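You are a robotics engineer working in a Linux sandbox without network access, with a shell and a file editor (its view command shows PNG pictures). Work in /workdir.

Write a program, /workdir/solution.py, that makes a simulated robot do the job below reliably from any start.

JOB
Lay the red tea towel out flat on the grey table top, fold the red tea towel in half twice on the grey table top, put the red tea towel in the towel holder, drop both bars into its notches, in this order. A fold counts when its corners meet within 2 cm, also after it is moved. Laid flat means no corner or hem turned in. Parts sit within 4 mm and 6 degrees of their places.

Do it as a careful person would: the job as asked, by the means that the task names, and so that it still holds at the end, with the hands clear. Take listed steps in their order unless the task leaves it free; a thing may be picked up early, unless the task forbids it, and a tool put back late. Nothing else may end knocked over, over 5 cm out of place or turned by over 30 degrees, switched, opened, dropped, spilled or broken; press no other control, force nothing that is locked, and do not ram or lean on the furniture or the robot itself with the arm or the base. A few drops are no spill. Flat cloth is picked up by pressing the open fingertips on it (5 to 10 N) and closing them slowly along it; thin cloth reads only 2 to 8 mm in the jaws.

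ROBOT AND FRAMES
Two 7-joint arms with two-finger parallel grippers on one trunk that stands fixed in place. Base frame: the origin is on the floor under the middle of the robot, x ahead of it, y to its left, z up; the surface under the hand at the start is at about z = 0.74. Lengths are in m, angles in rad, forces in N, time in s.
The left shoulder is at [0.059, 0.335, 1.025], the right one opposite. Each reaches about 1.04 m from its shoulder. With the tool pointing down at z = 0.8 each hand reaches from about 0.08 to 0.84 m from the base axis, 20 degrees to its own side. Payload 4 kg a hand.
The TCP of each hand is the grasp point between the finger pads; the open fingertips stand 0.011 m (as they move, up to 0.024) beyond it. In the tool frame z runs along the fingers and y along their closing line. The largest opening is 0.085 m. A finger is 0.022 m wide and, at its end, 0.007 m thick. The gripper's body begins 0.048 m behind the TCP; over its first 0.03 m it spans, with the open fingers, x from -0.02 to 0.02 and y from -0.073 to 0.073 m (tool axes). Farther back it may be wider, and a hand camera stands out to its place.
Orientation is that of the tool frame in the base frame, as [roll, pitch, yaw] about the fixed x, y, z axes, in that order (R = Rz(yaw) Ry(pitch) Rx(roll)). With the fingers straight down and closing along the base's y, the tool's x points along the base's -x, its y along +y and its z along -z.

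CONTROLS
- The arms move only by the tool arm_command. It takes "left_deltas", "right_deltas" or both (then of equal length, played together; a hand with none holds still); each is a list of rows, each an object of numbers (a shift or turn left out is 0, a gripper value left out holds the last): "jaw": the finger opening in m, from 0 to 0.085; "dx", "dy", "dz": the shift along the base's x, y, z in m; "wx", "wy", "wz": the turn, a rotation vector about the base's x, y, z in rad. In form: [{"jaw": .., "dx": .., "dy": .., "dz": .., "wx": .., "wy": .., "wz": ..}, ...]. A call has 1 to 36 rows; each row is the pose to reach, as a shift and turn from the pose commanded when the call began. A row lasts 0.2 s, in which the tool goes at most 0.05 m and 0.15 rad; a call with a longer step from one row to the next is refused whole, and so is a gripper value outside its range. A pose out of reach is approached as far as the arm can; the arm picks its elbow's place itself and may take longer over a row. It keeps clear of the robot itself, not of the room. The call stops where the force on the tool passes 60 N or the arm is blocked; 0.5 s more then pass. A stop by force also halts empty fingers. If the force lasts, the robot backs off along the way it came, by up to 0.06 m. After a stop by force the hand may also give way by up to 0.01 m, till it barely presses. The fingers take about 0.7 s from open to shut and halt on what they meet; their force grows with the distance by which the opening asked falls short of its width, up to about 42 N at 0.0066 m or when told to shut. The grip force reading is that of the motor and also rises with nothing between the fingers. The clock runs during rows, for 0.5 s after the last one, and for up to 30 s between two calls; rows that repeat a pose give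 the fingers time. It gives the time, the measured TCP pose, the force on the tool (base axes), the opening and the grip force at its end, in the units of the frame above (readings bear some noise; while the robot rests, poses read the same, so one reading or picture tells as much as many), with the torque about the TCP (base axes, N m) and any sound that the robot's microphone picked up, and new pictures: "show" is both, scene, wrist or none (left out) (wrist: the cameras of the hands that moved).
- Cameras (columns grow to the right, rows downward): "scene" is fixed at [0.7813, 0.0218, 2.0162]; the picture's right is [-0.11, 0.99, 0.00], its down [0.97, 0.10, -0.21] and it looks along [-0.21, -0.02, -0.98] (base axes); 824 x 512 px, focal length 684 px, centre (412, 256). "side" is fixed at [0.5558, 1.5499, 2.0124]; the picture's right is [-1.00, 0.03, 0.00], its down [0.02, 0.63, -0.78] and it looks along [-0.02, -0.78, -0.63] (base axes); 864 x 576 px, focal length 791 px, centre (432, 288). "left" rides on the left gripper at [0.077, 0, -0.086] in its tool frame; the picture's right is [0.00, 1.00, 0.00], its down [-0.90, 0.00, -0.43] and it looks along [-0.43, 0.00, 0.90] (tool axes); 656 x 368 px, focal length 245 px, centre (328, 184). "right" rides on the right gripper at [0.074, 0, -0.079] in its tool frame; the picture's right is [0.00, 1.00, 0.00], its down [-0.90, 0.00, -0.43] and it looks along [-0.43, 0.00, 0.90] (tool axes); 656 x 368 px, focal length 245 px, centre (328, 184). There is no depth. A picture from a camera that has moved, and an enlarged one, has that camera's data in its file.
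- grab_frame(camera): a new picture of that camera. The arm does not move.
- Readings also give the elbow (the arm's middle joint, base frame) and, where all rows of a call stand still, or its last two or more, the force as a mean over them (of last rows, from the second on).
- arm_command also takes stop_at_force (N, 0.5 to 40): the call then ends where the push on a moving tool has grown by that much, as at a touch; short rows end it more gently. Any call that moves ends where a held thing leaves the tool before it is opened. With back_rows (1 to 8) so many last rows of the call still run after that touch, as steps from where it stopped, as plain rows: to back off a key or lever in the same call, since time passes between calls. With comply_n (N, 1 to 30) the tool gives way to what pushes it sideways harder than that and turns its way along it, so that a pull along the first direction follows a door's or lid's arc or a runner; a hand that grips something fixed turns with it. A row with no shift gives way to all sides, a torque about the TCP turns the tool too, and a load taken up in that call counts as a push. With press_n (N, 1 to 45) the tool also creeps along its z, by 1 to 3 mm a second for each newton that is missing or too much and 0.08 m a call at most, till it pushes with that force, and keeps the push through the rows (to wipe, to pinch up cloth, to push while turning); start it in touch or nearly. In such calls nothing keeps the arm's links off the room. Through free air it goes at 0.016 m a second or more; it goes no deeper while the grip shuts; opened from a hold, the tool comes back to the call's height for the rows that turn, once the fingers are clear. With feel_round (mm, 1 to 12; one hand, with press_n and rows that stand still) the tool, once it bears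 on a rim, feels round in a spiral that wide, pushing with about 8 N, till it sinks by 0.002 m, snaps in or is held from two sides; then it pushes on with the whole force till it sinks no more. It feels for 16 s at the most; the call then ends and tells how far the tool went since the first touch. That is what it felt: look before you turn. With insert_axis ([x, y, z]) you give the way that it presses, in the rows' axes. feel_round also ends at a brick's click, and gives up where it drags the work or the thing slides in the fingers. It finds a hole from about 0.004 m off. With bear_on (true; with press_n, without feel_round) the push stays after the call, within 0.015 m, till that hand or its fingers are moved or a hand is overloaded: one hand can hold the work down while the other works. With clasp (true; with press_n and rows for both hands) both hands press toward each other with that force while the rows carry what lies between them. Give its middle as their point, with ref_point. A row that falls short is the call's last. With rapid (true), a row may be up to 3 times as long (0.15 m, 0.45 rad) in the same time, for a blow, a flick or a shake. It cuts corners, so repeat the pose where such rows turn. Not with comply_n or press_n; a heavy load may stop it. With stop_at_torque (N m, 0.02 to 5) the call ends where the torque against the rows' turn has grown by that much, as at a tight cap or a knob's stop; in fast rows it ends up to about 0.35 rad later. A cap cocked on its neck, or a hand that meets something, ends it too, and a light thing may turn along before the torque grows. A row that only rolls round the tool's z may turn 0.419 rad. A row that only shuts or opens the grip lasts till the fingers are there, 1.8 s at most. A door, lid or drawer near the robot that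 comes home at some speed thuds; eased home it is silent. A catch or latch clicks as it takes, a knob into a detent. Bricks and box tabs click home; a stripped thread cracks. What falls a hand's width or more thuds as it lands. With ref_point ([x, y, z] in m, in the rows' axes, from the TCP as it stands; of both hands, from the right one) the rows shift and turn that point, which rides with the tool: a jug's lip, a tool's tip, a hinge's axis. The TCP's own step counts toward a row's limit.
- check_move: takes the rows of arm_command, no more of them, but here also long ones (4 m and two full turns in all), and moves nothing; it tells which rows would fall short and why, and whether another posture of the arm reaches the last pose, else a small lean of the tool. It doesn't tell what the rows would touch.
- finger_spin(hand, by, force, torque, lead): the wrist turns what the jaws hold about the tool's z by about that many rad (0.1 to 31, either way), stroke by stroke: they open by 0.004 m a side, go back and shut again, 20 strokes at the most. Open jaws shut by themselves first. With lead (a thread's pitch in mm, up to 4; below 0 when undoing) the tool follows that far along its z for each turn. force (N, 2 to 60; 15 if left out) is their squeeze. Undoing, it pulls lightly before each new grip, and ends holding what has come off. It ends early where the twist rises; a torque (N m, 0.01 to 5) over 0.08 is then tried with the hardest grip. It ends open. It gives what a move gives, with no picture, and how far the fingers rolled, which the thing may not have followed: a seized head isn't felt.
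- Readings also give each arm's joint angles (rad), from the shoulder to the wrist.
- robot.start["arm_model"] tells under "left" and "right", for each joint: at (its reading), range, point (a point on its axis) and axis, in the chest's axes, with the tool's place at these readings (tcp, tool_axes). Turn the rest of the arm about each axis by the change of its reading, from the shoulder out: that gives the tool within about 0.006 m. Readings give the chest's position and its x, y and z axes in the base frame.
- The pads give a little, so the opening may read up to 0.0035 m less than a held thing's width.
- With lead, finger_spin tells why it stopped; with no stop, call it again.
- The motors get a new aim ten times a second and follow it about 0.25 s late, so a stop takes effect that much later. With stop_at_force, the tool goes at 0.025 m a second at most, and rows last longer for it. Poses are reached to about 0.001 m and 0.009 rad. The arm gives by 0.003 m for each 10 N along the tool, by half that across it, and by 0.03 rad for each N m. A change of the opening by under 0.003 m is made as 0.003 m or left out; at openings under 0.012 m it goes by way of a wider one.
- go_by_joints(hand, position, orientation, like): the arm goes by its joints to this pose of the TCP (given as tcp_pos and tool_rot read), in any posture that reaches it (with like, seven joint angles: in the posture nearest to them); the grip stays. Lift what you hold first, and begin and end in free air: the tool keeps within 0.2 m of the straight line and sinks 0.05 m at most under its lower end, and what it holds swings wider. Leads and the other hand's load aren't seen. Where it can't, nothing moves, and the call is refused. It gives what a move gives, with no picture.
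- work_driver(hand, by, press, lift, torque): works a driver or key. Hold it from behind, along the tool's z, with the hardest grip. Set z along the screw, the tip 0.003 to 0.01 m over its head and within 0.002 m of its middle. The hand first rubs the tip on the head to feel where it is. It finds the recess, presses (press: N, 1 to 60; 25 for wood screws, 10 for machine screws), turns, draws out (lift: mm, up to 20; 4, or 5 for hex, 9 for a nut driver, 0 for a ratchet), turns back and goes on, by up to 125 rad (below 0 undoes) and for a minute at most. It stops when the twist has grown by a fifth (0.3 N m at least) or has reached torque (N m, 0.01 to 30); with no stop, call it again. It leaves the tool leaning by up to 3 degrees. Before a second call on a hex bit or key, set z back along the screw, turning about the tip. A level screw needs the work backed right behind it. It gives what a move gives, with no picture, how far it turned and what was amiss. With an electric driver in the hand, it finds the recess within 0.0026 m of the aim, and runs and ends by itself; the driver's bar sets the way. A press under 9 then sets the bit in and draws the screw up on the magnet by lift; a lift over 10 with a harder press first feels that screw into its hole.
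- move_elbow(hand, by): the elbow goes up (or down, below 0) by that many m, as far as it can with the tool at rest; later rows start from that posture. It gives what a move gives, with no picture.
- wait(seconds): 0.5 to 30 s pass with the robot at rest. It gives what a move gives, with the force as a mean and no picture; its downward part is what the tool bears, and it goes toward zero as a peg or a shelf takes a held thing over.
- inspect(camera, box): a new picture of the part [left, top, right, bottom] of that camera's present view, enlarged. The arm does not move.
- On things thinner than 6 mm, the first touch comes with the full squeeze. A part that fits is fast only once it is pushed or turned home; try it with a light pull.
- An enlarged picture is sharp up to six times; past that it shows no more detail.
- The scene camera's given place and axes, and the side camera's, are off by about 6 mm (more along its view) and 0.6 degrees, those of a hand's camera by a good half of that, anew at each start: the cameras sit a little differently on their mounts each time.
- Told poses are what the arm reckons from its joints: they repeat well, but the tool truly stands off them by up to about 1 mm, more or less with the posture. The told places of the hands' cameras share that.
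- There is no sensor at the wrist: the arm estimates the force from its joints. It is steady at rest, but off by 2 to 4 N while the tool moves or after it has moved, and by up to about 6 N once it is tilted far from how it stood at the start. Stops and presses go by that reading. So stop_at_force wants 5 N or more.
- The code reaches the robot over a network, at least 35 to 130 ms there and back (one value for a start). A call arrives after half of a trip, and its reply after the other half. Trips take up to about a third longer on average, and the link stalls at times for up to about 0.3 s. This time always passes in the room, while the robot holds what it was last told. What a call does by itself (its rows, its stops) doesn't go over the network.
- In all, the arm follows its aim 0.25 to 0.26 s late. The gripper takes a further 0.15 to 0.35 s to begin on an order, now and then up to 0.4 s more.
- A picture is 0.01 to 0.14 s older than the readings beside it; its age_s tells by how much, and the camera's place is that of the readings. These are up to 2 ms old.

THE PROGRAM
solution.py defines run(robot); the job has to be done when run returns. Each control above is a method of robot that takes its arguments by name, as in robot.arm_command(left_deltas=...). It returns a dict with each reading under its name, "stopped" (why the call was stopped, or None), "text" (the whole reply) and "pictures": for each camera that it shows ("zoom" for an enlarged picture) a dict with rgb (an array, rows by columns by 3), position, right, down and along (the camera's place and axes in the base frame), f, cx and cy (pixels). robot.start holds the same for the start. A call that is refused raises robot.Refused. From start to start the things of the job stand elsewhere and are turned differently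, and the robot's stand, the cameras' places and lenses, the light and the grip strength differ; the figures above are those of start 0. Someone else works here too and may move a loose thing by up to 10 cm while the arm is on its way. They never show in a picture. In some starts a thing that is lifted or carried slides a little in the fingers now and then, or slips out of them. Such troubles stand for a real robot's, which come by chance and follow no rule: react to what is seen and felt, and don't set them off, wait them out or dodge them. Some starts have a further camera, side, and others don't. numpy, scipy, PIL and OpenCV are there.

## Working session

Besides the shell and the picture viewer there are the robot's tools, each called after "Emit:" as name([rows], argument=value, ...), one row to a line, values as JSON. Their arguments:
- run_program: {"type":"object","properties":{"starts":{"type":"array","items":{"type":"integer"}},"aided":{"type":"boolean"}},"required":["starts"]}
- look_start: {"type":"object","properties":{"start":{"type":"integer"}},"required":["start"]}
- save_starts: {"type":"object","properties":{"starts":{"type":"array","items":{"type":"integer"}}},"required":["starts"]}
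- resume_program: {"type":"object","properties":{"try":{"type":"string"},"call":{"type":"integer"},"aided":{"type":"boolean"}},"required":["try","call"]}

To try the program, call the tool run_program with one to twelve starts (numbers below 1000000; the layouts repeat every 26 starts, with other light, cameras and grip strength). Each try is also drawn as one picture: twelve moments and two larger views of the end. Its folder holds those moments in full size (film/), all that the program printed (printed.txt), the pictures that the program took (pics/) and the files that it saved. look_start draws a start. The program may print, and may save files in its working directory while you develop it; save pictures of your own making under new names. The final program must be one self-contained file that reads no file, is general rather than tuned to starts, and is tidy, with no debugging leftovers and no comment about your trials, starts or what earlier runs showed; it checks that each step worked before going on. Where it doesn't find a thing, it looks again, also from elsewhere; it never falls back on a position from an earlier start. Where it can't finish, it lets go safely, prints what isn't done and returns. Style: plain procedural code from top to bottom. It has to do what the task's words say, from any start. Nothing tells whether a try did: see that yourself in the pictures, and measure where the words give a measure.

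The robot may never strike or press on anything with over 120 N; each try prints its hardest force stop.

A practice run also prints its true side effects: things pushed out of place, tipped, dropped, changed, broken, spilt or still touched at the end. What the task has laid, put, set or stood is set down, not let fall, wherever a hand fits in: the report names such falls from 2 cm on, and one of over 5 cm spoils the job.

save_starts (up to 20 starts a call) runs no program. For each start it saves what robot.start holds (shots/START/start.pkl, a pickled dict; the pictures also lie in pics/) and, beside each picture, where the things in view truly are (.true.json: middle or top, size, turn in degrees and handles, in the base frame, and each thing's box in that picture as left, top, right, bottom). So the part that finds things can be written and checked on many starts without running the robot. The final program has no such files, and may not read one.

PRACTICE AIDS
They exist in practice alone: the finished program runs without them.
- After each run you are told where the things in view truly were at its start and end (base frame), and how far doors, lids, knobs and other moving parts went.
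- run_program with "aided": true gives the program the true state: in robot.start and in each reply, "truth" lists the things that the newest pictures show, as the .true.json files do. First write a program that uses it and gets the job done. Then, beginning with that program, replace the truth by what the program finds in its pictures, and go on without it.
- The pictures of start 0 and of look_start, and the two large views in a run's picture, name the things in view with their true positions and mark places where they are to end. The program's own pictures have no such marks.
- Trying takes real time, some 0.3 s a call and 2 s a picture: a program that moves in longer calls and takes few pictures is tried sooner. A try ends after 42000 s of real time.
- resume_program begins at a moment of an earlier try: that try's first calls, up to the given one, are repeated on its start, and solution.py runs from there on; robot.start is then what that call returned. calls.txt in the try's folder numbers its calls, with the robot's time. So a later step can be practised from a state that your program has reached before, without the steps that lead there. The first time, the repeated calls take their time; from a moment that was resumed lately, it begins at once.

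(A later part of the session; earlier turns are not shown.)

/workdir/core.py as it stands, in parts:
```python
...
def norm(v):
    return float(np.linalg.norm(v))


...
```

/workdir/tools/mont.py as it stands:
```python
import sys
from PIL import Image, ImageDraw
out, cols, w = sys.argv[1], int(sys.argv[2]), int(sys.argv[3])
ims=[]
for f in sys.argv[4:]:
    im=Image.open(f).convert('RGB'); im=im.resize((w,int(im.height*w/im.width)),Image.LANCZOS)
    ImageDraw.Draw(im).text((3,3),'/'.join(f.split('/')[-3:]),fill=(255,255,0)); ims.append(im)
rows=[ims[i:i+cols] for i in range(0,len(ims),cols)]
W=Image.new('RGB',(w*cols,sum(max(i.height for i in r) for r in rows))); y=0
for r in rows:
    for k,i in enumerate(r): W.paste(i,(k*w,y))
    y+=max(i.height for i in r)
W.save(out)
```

View /tmp/m.jpg

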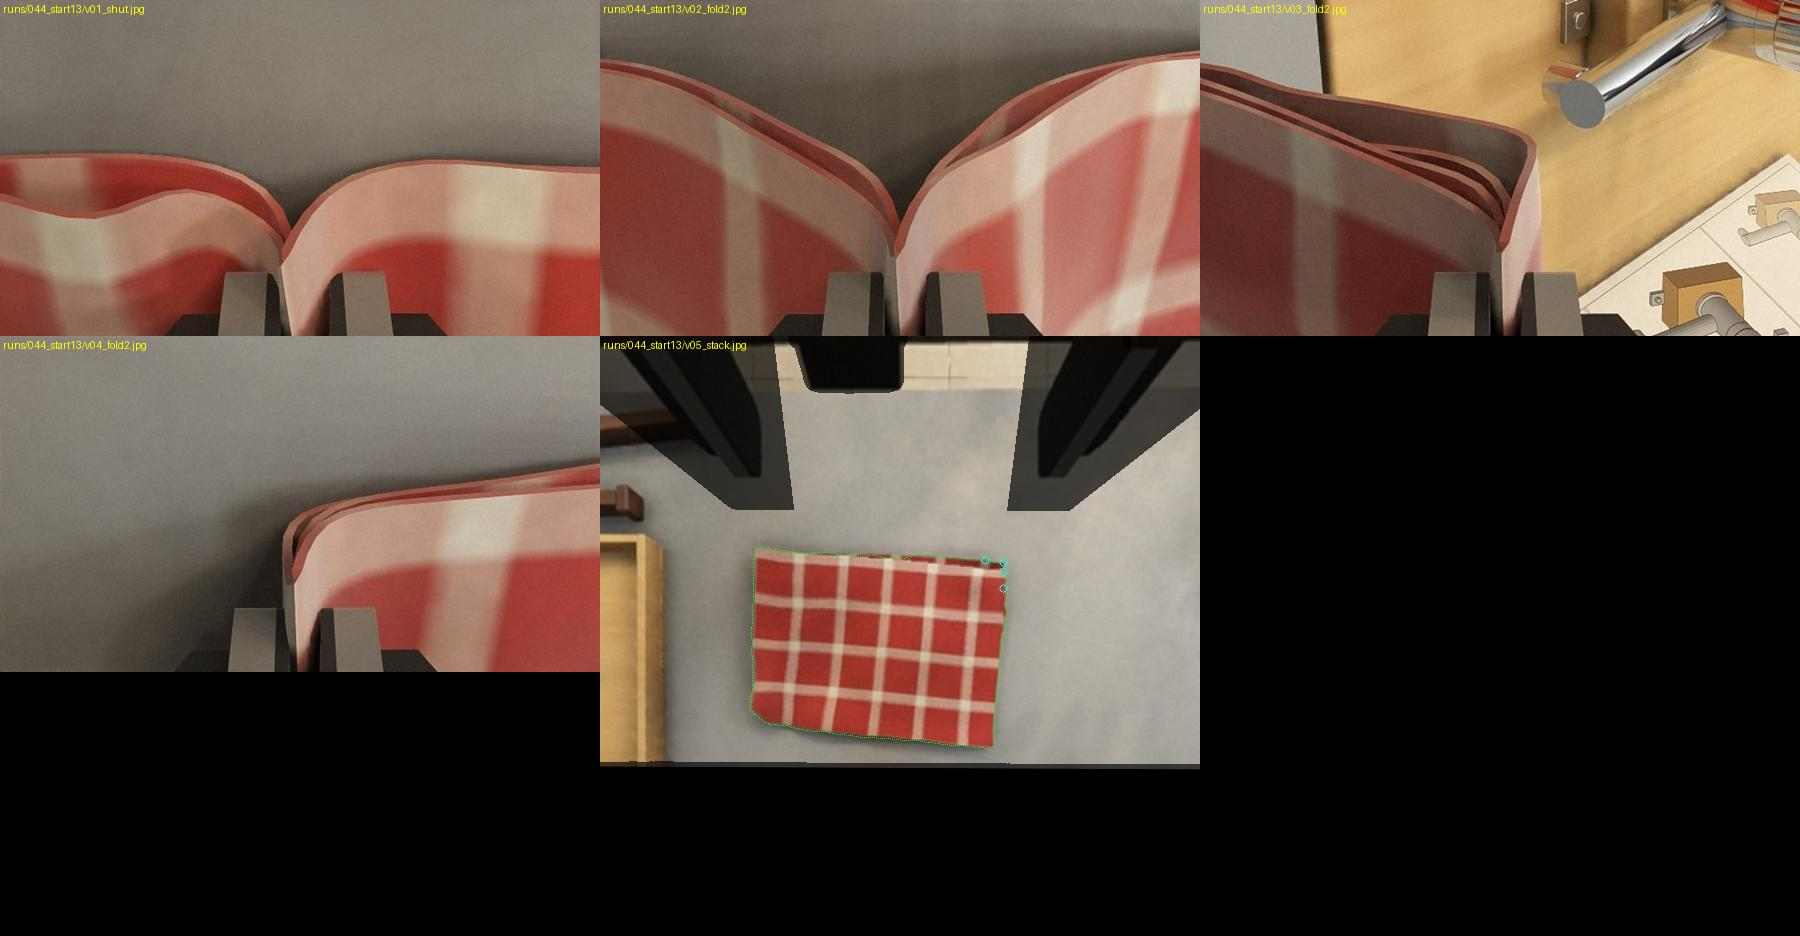

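```bash
cd /workdir
for r in runs/0{16,17,24,28,30}_start*; do [ -f $r/log.txt ] || continue; python3 - $r <<'E'
import sys,ast,numpy as np
L=open(sys.argv[1]+'/log.txt').read().split('\n')
idx=[i for i,l in enumerate(L) if l.startswith('[hang]') and 'w=0.00' in l.split(' r:')[0] and 'w=0.00' in l.split(' r:')[1]]
for i in idx:
    print(sys.argv[1])
    k=0
    for j in range(i-2,min(i+16,len(L)-1)):
        if L[j].startswith('[') and L[j+1].strip().startswith('[['):
            c=np.array(ast.literal_eval(L[j+1][:L[j+1].index(']]')+2].strip()))
            ws=[x[2:] for x in L[j].split() if x.startswith('w=')]
            # pair by y
            o=np.argsort(-c[:,1]); a,b=sorted(o[:2]),sorted(o[2:])
            print('   ',L[j].split(']')[0]+']',ws,a,((c[a[0]]-c[a[1]])*1000).round().astype(int),b,((c[b[0]]-c[b[1]])*1000).round().astype(int),'z',((c[a+b,2]-.74)*1000).round().astype(int)); k+=1
            if k>=5: break
E
done 2>&1 | sed 's/np.int64//g' | head -90
```

```text
runs/016_start18
    [shut] ['0.0027', '0.0044'] [(2), (3)] [302   6  -1] [(0), (1)] [-313  -10  -11] z [15 16  1 12]
    [hang] ['0.0027', '0.002'] [(2), (3)] [34  9  6] [(0), (1)] [-44 -16  -3] z [52 46 48 51]
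    [over] ['0.0027', '0.002'] [(2), (3)] [36 11  2] [(0), (1)] [-28 -17  -1] z [-74 -76 -76 -75]
    [laid] ['0.0027', '0.002'] [(2), (3)] [ -4  12 -18] [(0), (1)] [  8 -10  -2] z [ 1 19 11 13]
    [survey] ['0.0595', '0.0598'] [(2), (3)] [ -3  12 -18] [(0), (1)] [  8 -10   0] z [ 1 19 13 13]
runs/017_start18
    [shut] ['0.0048', '0.0061'] [(2), (3)] [ -4  12 -19] [(0), (1)] [  8 -10   0] z [ 1 20 13 13]
    [hang] ['0.0031', '0.0027'] [(1), (2)] [-1  5  1] [(0), (3)] [43 -8 -4] z [60 59 67 71]
    [over] ['0.0031', '0.0027'] [(1), (3)] [ 29   4 -12] [(0), (2)] [12 -9  7] z [-113 -101 -106 -113]
    [laid] ['0.0037', '0.0027'] [(1), (3)] [ -5  11 -22] [(0), (2)] [13  0  0] z [ 1 23  1  1]
    [end] ['0.0303', '0.0299'] [(1), (3)] [ -5  10 -22] [(0), (2)] [14  0  0] z [ 1 23  1  1]
runs/024_start13
    [shut] ['0.0036', '0.0024'] [(0), (1)] [321   7  -4] [(2), (3)] [-317   -4  -13] z [ 4  8  1 14]
    [hang] ['0.0024', '0.0024'] [(0), (1)] [14  6  2] [(2), (3)] [-21  -3  -7] z [44 42 40 47]
    [over] ['0.0024', '0.0024'] [(0), (1)] [20  8  0] [(2), (3)] [-25  -3  -7] z [-82 -82 -86 -79]
    [laid] ['0.0024', '0.0024'] [(0), (1)] [ 3  8 -3] [(2), (3)] [-3 -2  1] z [6 9 2 1]
    [survey] ['0.0849', '0.0852'] [(0), (1)] [ 3  8 -3] [(2), (3)] [-3 -2  1] z [6 9 2 1]
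runs/024_start18
    [hang] ['0.0024', '0.0027'] [(2), (3)] [-18  -1   2] [(0), (1)] [  3 -10  -6] z [44 42 39 45]
    [over] ['0.0024', '0.0027'] [(2), (3)] [-22   0   3] [(0), (1)] [  4 -12  -7] z [-80 -83 -84 -77]
    [laid] ['0.0024', '0.0027'] [(2), (3)] [3 0 7] [(0), (1)] [  0 -12   1] z [8 1 4 3]
    [survey] ['0.0853', '0.0853'] [(2), (3)] [3 0 7] [(0), (1)] [  0 -12   1] z [8 1 4 3]
    [shut] ['0.0068', '0.0061'] [(2), (3)] [2 0 7] [(0), (1)] [ -1 -13   2] z [8 1 5 3]
runs/024_start3
    [shut] ['0.0043', '0.0036'] [(2), (3)] [-319   10   -2] [(0), (1)] [310  -9   4] z [ 1  3 13  9]
    [hang] ['0.0024', '0.0024'] [(2), (3)] [-3 10  2] [(0), (1)] [ 20 -10   0] z [44 42 49 49]
    [over] ['0.0024', '0.0024'] [(2), (3)] [-9 11  2] [(0), (1)] [20 -9 -3] z [-79 -81 -79 -76]
    [laid] ['0.0024', '0.0024'] [(2), (3)] [-7  3  2] [(0), (1)] [ -7 -11 -10] z [13 11  1 11]
    [survey] ['0.0852', '0.0852'] [(2), (3)] [-7  3  2] [(0), (1)] [ -6 -11 -10] z [13 11  1 11]
runs/024_start4
    [shut] ['0.0025', '0.0039'] [(0), (1)] [-310    7  -16] [(2), (3)] [313  -7  14] z [ 1 17 15  1]
    [hang] ['0.0025', '0.0025'] [(0), (1)] [-20   3 -13] [(2), (3)] [11 -5  5] z [45 58 52 47]
    [over] ['0.0025', '0.0025'] [(0), (1)] [-22   2 -12] [(2), (3)] [18 -6  3] z [-80 -68 -70 -73]
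    [laid] ['0.0025', '0.0025'] [(0), (1)] [-9  1  0] [(2), (3)] [-2 -4 -2] z [1 1 1 3]
    [survey] ['0.0851', '0.0851'] [(0), (1)] [-10   1   0] [(2), (3)] [-2 -4 -2] z [1 1 1 3]
runs/024_start9
    [shut] ['0.0043', '0.0032'] [(0), (1)] [-310    9  -11] [(2), (3)] [318 -11   5] z [ 5 16  6  1]
    [hang] ['0.0022', '0.0029'] [(0), (1)] [-37  14 -10] [(2), (3)] [ 11 -11  -4] z [47 57 44 48]
    [over] ['0.0022', '0.0029'] [(0), (1)] [-22  12  -8] [(2), (3)] [ 13 -10  -4] z [-77 -69 -81 -77]
    [laid] ['0.0022', '0.0029'] [(0), (1)] [10  8 10] [(2), (3)] [  0 -16   2] z [11  1  5  3]
    [survey] ['0.0853', '0.0853'] [(0), (1)] [ 7  7 12] [(2), (3)] [  1 -16   2] z [13  1  5  3]
runs/028_start11
    [shut] ['0.004', '0.0032'] [(0), (1)] [312  17  10] [(2), (3)] [-313   -9  -14] z [13  3  1 15]
    [hang] ['0.0024', '0.0028'] [(0), (1)] [23  8 -6] [(2), (3)] [-8 -3 -6] z [42 48 45 51]
    [over] ['0.0024', '0.0028'] [(0), (1)] [21  8 -8] [(2), (3)] [-8 -3 -5] z [-85 -77 -81 -76]
    [laid] ['0.0024', '0.0028'] [(0), (1)] [-8 13 -4] [(2), (3)] [-1 -2  2] z [1 5 3 1]
    [survey] ['0.0852', '0.0852'] [(0), (1)] [-8 13 -4] [(2), (3)] [-1 -2  1] z [1 5 2 1]
runs/028_start18
    [hang] ['0.0024', '0.0024'] [(2), (3)] [17  8 -3] [(0), (1)] [-15  -3  -4] z [44 47 39 43]
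    [over] ['0.0024', '0.0024'] [(2), (3)] [16  9 -4] [(0), (1)] [-18  -3  -3] z [-82 -78 -81 -78]
    [laid] ['0.0024', '0.0024'] [(2), (3)] [ -1  14 -11] [(0), (1)] [-4  0  8] z [ 1 12  9  1]
    [survey] ['0.0853', '0.0853'] [(2), (3)] [ -1  14 -11] [(0), (1)] [-4  0  8] z [ 1 12  9  1]
    [shut] ['0.0088', '0.0071'] [(2), (3)] [  2  17 -11] [(0), (1)] [-5  0  8] z [ 1 12  9  1]
runs/028_start7
    [shut] ['0.0024', '0.0024'] [(2), (3)] [-310   19    0] [(0), (1)] [311 -26   3] z [ 1  1 11  8]
    [hang] ['0.0024', '0.0024'] [(2), (3)] [-4  7 -9] [(0), (1)] [ 21 -13   2] z [43 52 52 50]
    [over] ['0.0024', '0.0024'] [(2), (3)] [-4  8 -7] [(0), (1)] [ 21 -11   3] z [-76 -69 -75 -78]
    [laid] ['0.0024', '0.0024'] [(2), (3)] [-8  7  2] [(0), (1)] [ -2 -15  -9] z [15 13  1 10]
    [survey] ['0.0852', '0.0852'] [(2), (3)] [-8  7  2] [(0), (1)] [ -2 -15  -9] z [15 13  1 10]
runs/028_start9
    [shut] ['0.0011', '0.0036'] [(0), (1)] [325   8   1] [(2), (3)] [-315    0  -12] z [ 2  1  4 16]
    [hang] ['0.0004', '0.0025'] [(0), (1)] [348  -6   2] [(2), (3)] [ -4 -15  -2] z [ 3  1 47 49]
    [over] ['0.0004', '0.0025'] [(0), (1)] [ 265 -216    1] [(2), (3)] [  2 -25   2] z [  2   1 -73 -75]
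    [end] ['0.0004', '0.0025'] [(0), (1)] [ 265 -216    1] [(2), (3)] [  2 -25   2] z [  2   1 -73 -75]
runs/030_start13
    [shut] ['0.0033', '0.0033'] [(0), (1)] [-318   12   -2] [(2), (3)] [316  -4  10] z [ 6  8 11  1]
    [hang] ['0.0027', '0.0027'] [(0), (1)] [-12  11  -5] [(2), (3)] [ 6 -5  0] z [44 49 48 48]
    [over] ['0.0027', '0.0027'] [(0), (1)] [-13  12  -4] [(2), (3)] [13 -3  1] z [-82 -78 -77 -78]
    [laid] ['0.0027', '0.0027'] [(0), (1)] [-4  6  4] [(2), (3)] [ 0 -5 -2] z [15 11  1  3]
    [survey] ['0.0852', '0.0852'] [(0), (1)] [-4  6  4] [(2), (3)] [ 0 -5 -2] z [15 11  1  3]
runs/030_start18
    [shut] ['0.0024', '0.0027'] [(2), (3)] [-308    3   -5] [(0), (1)] [320   5   5] z [1 6 6 1]
    [hang] ['0.0024', '0.0027'] [(2), (3)] [-6 21 23] [(0), (1)] [ -3 -14  -4] z [49 26 42 46]
    [over] ['0.0024', '0.0027'] [(2), (3)] [-10  23  23] [(0), (1)] [  4 -13  -3] z [-74 -97 -81 -78]
    [laid] ['0.0024', '0.0027'] [(2), (3)] [27 22 -5] [(0), (1)] [  3 -16   4] z [1 6 7 3]
    [survey] ['0.0853', '0.0853'] [(2), (3)] [27 22 -4] [(0), (1)] [  3 -16   4] z [1 5 7 3]
runs/030_start3
    [hang] ['0.0032', '0.0024'] [(2), (3)] [28  5  7] [(0), (1)] [-22  -4  -8] z [47 40 46 54]
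    [over] ['0.0032', '0.0024'] [(2), (3)] [29  6  6] [(0), (1)] [-14  -8  -8] z [-75 -81 -79 -71]
    [laid] ['0.0032', '0.0024'] [(2), (3)] [ -3   9 -18] [(0), (1)] [-2 -2  1] z [ 1 19  2  1]
    [survey] ['0.0852', '0.0848'] [(2), (3)] [ -3   9 -18] [(0), (1)] [-2 -2  1] z [ 1 19  2  1]
    [shut] ['0.0024', '0.0065'] [(2), (3)] [ -4   9 -18] [(0), (1)] [-4  1  0] z [ 1 19  1  1]
runs/030_start7
    [shut] ['0.0024', '0.0024'] [(2), (3)] [-292   27   -9] [(0), (1)] [318 -14   1] z [ 2 11  6  5]
    [hang] ['0.0024', '0.0024'] [(2), (3)] [-13  19   6] [(0), (1)] [11 -7  0] z [58 52 47 47]
    [over] ['0.0024', '0.0024'] [(2), (3)] [-8 20  8] [(0), (1)] [15 -8  0] z [-63 -71 -79 -79]
    [laid] ['0.0024', '0.0024'] [(2), (3)] [ 8 17 -5] [(0), (1)] [ 0 -9 -2] z [ 7 12  5  7]
    [survey] ['0.0848', '0.0852'] [(2), (3)] [ 8 16 -3] [(0), (1)] [ 1 -9 -1] z [ 9 12  6  7]
runs/030_start9
```

```bash
cd /workdir; for r in runs/0{21,24,27,28,30}_start*; do [ -f $r/log.txt ] || continue; python3 - $r <<'E'
import sys,ast,numpy as np
L=open(sys.argv[1]+'/log.txt').read().split('\n'); out=[]
for j in range(len(L)-1):
    if L[j].startswith('[') and L[j+1].strip().startswith('[['):
        k=L[j+1].index(']]')+2; c=np.array(ast.literal_eval(L[j+1][:k].strip())); op=float(L[j+1][k:].split()[0]); tag=L[j][1:L[j].index(']')]
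        d=lambda a,b:np.linalg.norm(c[a]-c[b])*1000
        if tag=='taut' and max(d(0,2),d(1,3))>560 and 0: out.append(f"T({d(0,2):.0f},{d(1,3):.0f})")
        if tag=='taut': out.append(f"T({d(0,2):.0f},{d(1,3):.0f})")
        if tag=='survey' and op>.9: out.append(f"F[{d(0,2):.0f},{d(1,3):.0f} s={(d(0,2)-d(1,3))/1.63:.0f} L{d(0,3):.0f},{d(1,2):.0f} S{d(0,1):.0f},{d(2,3):.0f}]")
o=[x for i,x in enumerate(out) if i==0 or x!=out[i-1]]
print(sys.argv[1][5:],*o)
E
done
```

```text
021_start0 T(214,599) T(559,561) F[595,529 s=41 L462,488 S341,269] F[601,591 s=6 L495,473 S349,346]
021_start18 T(601,185) T(572,564) F[594,523 s=43 L493,441 S275,350] T(600,177) T(568,557) F[579,512 s=41 L439,483 S343,255]
021_start3 T(260,499) T(195,609) T(569,566) F[585,557 s=17 L467,486 S308,323]
021_start4 T(598,206) T(591,561) F[605,592 s=8 L494,486 S341,345]
021_start7 T(220,578) T(566,576) F[594,503 s=56 L426,498 S348,266] F[584,577 s=4 L486,480 S336,311]
021_start9 T(219,548) T(571,565) F[605,591 s=9 L488,488 S345,346]
024_start0 T(205,600) T(555,558) F[589,526 s=39 L459,487 S338,262] T(599,265) T(571,521) T(599,178) T(561,547) F[594,570 s=14 L493,454 S330,347] T(592,181) T(568,546)
024_start13 T(590,178) T(570,553) F[604,596 s=5 L487,487 S351,350]
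024_start18 T(600,185) T(571,563) F[592,521 s=44 L492,437 S275,351] F[603,594 s=6 L488,486 S346,350]
024_start3 T(190,494) T(186,600) T(565,566) F[597,580 s=11 L473,485 S334,348]
024_start4 T(599,173) T(581,559) F[599,570 s=18 L459,495 S350,329] F[595,594 s=0 L494,483 S343,334]
024_start9 T(258,537) T(549,553) T(599,170) T(559,553) F[603,582 s=13 L488,480 S337,346]
027_start0 T(212,598) T(599,151) T(571,557)
027_start13 T(575,157) T(561,533)
027_start18 T(600,318) T(537,525)
027_start3 T(289,513) T(203,606) T(574,571)
027_start4 T(598,189) T(574,549)
027_start9 T(304,426) T(230,436) T(176,609) T(267,371) T(315,544) T(201,502) T(215,566) T(505,208) T(600,216) T(541,525)
028_start11 T(599,179) T(577,172) F[604,582 s=14 L483,486 S340,346]
028_start13 T(412,444) T(487,437) T(464,417) T(207,599) T(545,550)
028_start18 T(599,152) T(579,558) F[594,563 s=18 L441,493 S345,339] F[600,589 s=6 L483,486 S350,340]
028_start4 T(600,150) T(598,568) F[599,512 s=53 L493,433 S286,343] F[596,503 s=57 L480,434 S282,342] T(600,183) T(559,538)
028_start7 T(189,595) T(548,549) F[595,550 s=28 L484,454 S314,345] F[602,579 s=14 L480,483 S344,340]
028_start9 T(207,568) T(557,560) F[590,525 s=40 L498,440 S266,352] F[586,524 s=38 L492,443 S263,348] F[606,592 s=9 L488,485 S351,347]
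030_start13 T(578,159) T(574,559) F[607,587 s=12 L480,492 S352,341] F[603,591 s=7 L492,479 S349,347]
030_start18 T(599,178) T(584,562) F[605,585 s=12 L487,486 S341,346] F[605,595 s=6 L472,498 S352,354]
030_start3 T(220,527) T(199,605) T(570,556) F[602,597 s=3 L484,493 S342,353] F[598,588 s=6 L490,482 S342,337]
030_start4 T(599,203) T(200,598) T(581,544) T(596,149)
030_start7 T(204,596) T(550,559) F[594,575 s=11 L482,474 S335,337] F[603,582 s=13 L472,493 S348,341]
030_start9 T(231,575) T(556,560) F[600,585 s=9 L483,486 S335,347] F[604,596 s=5 L496,478 S351,348]
```

```bash
cd /workdir; for r in runs/030_start{13,18,3,7,9}; do python3 - $r <<'E'
import sys,ast,re,numpy as np
L=open(sys.argv[1]+'/log.txt').read().split('\n'); rows=[]
for j in range(len(L)-1):
    if L[j].startswith('[') and L[j+1].strip().startswith('[['):
        k=L[j+1].index(']]')+2; c=np.array(ast.literal_eval(L[j+1][:k].strip())); op=float(L[j+1][k:].split()[0]); tag=L[j][1:L[j].index(']')]
        tips=[np.array(ast.literal_eval(x)) for x in re.findall(r'[lr]:(\[[^\]]*\])',L[j])]
        rows.append((tag,op,c,tips,re.findall(r'w=([0-9.]+)',L[j])))
last=max(i for i,r in enumerate(rows) if r[0]=='survey' and r[1]>.9)
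print(sys.argv[1])
for tag,op,c,t,w in rows[last-4:last+1]:
    d=lambda a,b:np.linalg.norm(c[a]-c[b])*1000
    held=min(((0,3),(1,2)),key=lambda p:np.linalg.norm(c[list(p)].mean(0)-(t[0]+t[1])/2)) if tag!='survey' else None
    print('  ',tag,op,w,'span %.0f'%(1000*np.linalg.norm(t[0]-t[1])),'held',held,'L03 %.0f L12 %.0f d02 %.0f d13 %.0f'%(d(0,3),d(1,2),d(0,2),d(1,3)),(c*1000).round().astype(int).tolist() if tag=='survey' else '')
E
done; ls runs/030_start18 runs/030_start7 | tr '\n' ' '
```

```text
runs/030_start13
   survey 0.98 ['0.0852', '0.0852'] span 311 held None L03 480 L12 492 d02 607 d13 587 [[740, 429, 744], [388, 435, 749], [377, -57, 741], [718, -50, 756]]
   shut 0.94 ['0.0024', '0.0024'] span 467 held (1, 2) L03 485 L12 482 d02 586 d13 565 
   over 0.11 ['0.0024', '0.0024'] span 465 held (1, 2) L03 487 L12 478 d02 591 d13 576 
   laid 0.92 ['0.0024', '0.0024'] span 466 held (1, 2) L03 492 L12 480 d02 593 d13 573 
   survey 0.98 ['0.0849', '0.0852'] span 312 held None L03 492 L12 479 d02 603 d13 591 [[380, 441, 746], [729, 427, 748], [728, -52, 752], [381, -51, 741]]
runs/030_start18
   survey 0.99 ['0.0853', '0.0853'] span 340 held None L03 487 L12 486 d02 605 d13 585 [[504, -54, 742], [843, -23, 757], [820, 462, 749], [475, 432, 749]]
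   shut 0.94 ['0.0024', '0.0024'] span 471 held (0, 3) L03 473 L12 490 d02 586 d13 559 
   over 0.1 ['0.0024', '0.002'] span 468 held (0, 3) L03 471 L12 495 d02 597 d13 575 
   laid 0.92 ['0.0024', '0.002'] span 468 held (0, 3) L03 472 L12 497 d02 591 d13 572 
   survey 0.99 ['0.0853', '0.0853'] span 341 held None L03 472 L12 498 d02 605 d13 595 [[846, -19, 749], [495, -41, 741], [472, 456, 741], [826, 453, 746]]
runs/030_start3
   survey 0.99 ['0.0852', '0.0848'] span 323 held None L03 484 L12 493 d02 602 d13 597 [[722, -480, 754], [380, -480, 741], [377, 13, 741], [730, 4, 741]]
   shut 0.96 ['0.0024', '0.0024'] span 469 held (1, 2) L03 487 L12 486 d02 583 d13 579 
   over 0.11 ['0.0024', '0.0024'] span 467 held (1, 2) L03 489 L12 484 d02 589 d13 582 
   laid 0.92 ['0.0024', '0.0024'] span 466 held (1, 2) L03 490 L12 484 d02 590 d13 579 
   survey 0.99 ['0.0852', '0.0852'] span 322 held None L03 490 L12 482 d02 598 d13 588 [[378, -486, 741], [720, -479, 756], [722, 3, 756], [385, 4, 757]]
runs/030_start7
   survey 0.97 ['0.0852', '0.0852'] span 312 held None L03 482 L12 474 d02 594 d13 575 [[396, -205, 747], [731, -201, 760], [748, 273, 751], [411, 277, 749]]
   shut 0.93 ['0.0024', '0.0088'] span 468 held (0, 3) L03 469 L12 482 d02 577 d13 549 
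   over 0.11 ['0.0024', '0.0084'] span 467 held (0, 3) L03 468 L12 490 d02 592 d13 569 
   laid 0.91 ['0.0024', '0.0084'] span 466 held (0, 3) L03 466 L12 494 d02 591 d13 561 
   survey 0.98 ['0.0848', '0.0848'] span 312 held None L03 472 L12 493 d02 603 d13 582 [[721, -206, 750], [373, -195, 746], [390, 298, 743], [729, 266, 751]]
runs/030_start9
   survey 0.98 ['0.0853', '0.0853'] span 316 held None L03 483 L12 486 d02 600 d13 585 [[758, 99, 744], [423, 91, 741], [417, -395, 741], [764, -384, 753]]
   shut 0.92 ['0.0025', '0.0025'] span 468 held (1, 2) L03 487 L12 480 d02 586 d13 563 
   over 0.1 ['0.0025', '0.0025'] span 467 held (1, 2) L03 491 L12 478 d02 592 d13 579 
   laid 0.91 ['0.0025', '0.0025'] span 466 held (1, 2) L03 495 L12 478 d02 584 d13 574 
   survey 0.98 ['0.085', '0.085'] span 316 held None L03 496 L12 478 d02 604 d13 596 [[428, 99, 750], [779, 94, 748], [790, -384, 746], [442, -397, 741]]
runs/030_start18: calib.pkl calls.txt film film.png log.txt pics printed.txt solution.py v01_survey.jpg v01_survey.pkl v02_closel.jpg v02_closel.pkl v03_strip.jpg v03_strip.pkl v04_closer.jpg v04_closer.pkl v05_twist.jpg v05_twist.pkl v06_peak.jpg v06_peak.pkl v07_closel.jpg v07_closel.pkl v08_survey.jpg v08_survey.pkl v09_survey.jpg v09_survey.pkl v10_closel.jpg v10_closel.pkl v11_closer.jpg v11_closer.pkl v12_survey.jpg v12_survey.pkl v13_closel.jpg v13_closel.pkl v14_closer.jpg v14_closer.pkl v15_survey.jpg v15_survey.pkl v16_measure.jpg v16_measure.pkl v17_survey.jpg v17_survey.pkl v18_measure.jpg v18_measure.pkl  runs/030_start7: calib.pkl calls.txt film film.png log.txt pics printed.txt solution.py v01_survey.jpg v01_survey.pkl v02_closel.jpg v02_closel.pkl v03_strip.jpg v03_strip.pkl v04_closer.jpg v04_closer.pkl v05_twist.jpg v05_twist.pkl v06_peak.jpg v06_peak.pkl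 v07_closer.jpg v07_closer.pkl v08_closer.jpg v08_closer.pkl v09_survey.jpg v09_survey.pkl v10_survey.jpg v10_survey.pkl v11_closel.jpg v11_closel.pkl v12_closer.jpg v12_closer.pkl v13_survey.jpg v13_survey.pkl v14_closel.jpg v14_closel.pkl v15_closer.jpg v15_closer.pkl v16_survey.jpg v16_survey.pkl v17_closel.jpg v17_closel.pkl v18_closer.jpg v18_closer.pkl v19_survey.jpg v19_survey.pkl v20_measure.jpg v20_measure.pkl v21_survey.jpg v21_survey.pkl v22_measure.jpg v22_measure.pkl v23_fold2.jpg v23_fold2.pkl v24_fold2.jpg v24_fold2.pkl v25_fold2.jpg v25_fold2.pkl v26_holder.jpg v26_holder.pkl v27_stack.jpg v27_stack.pkl v28_stack.jpg v29_stack.jpg v29_stack.pkl 
```

```bash
cd /workdir; python3 tools/mont.py /tmp/m.jpg 2 900 runs/030_start7/v20_measure.jpg runs/030_start7/v22_measure.jpg runs/030_start18/v16_measure.jpg runs/030_start18/v18_measure.jpg
```

```text
(no output)
```

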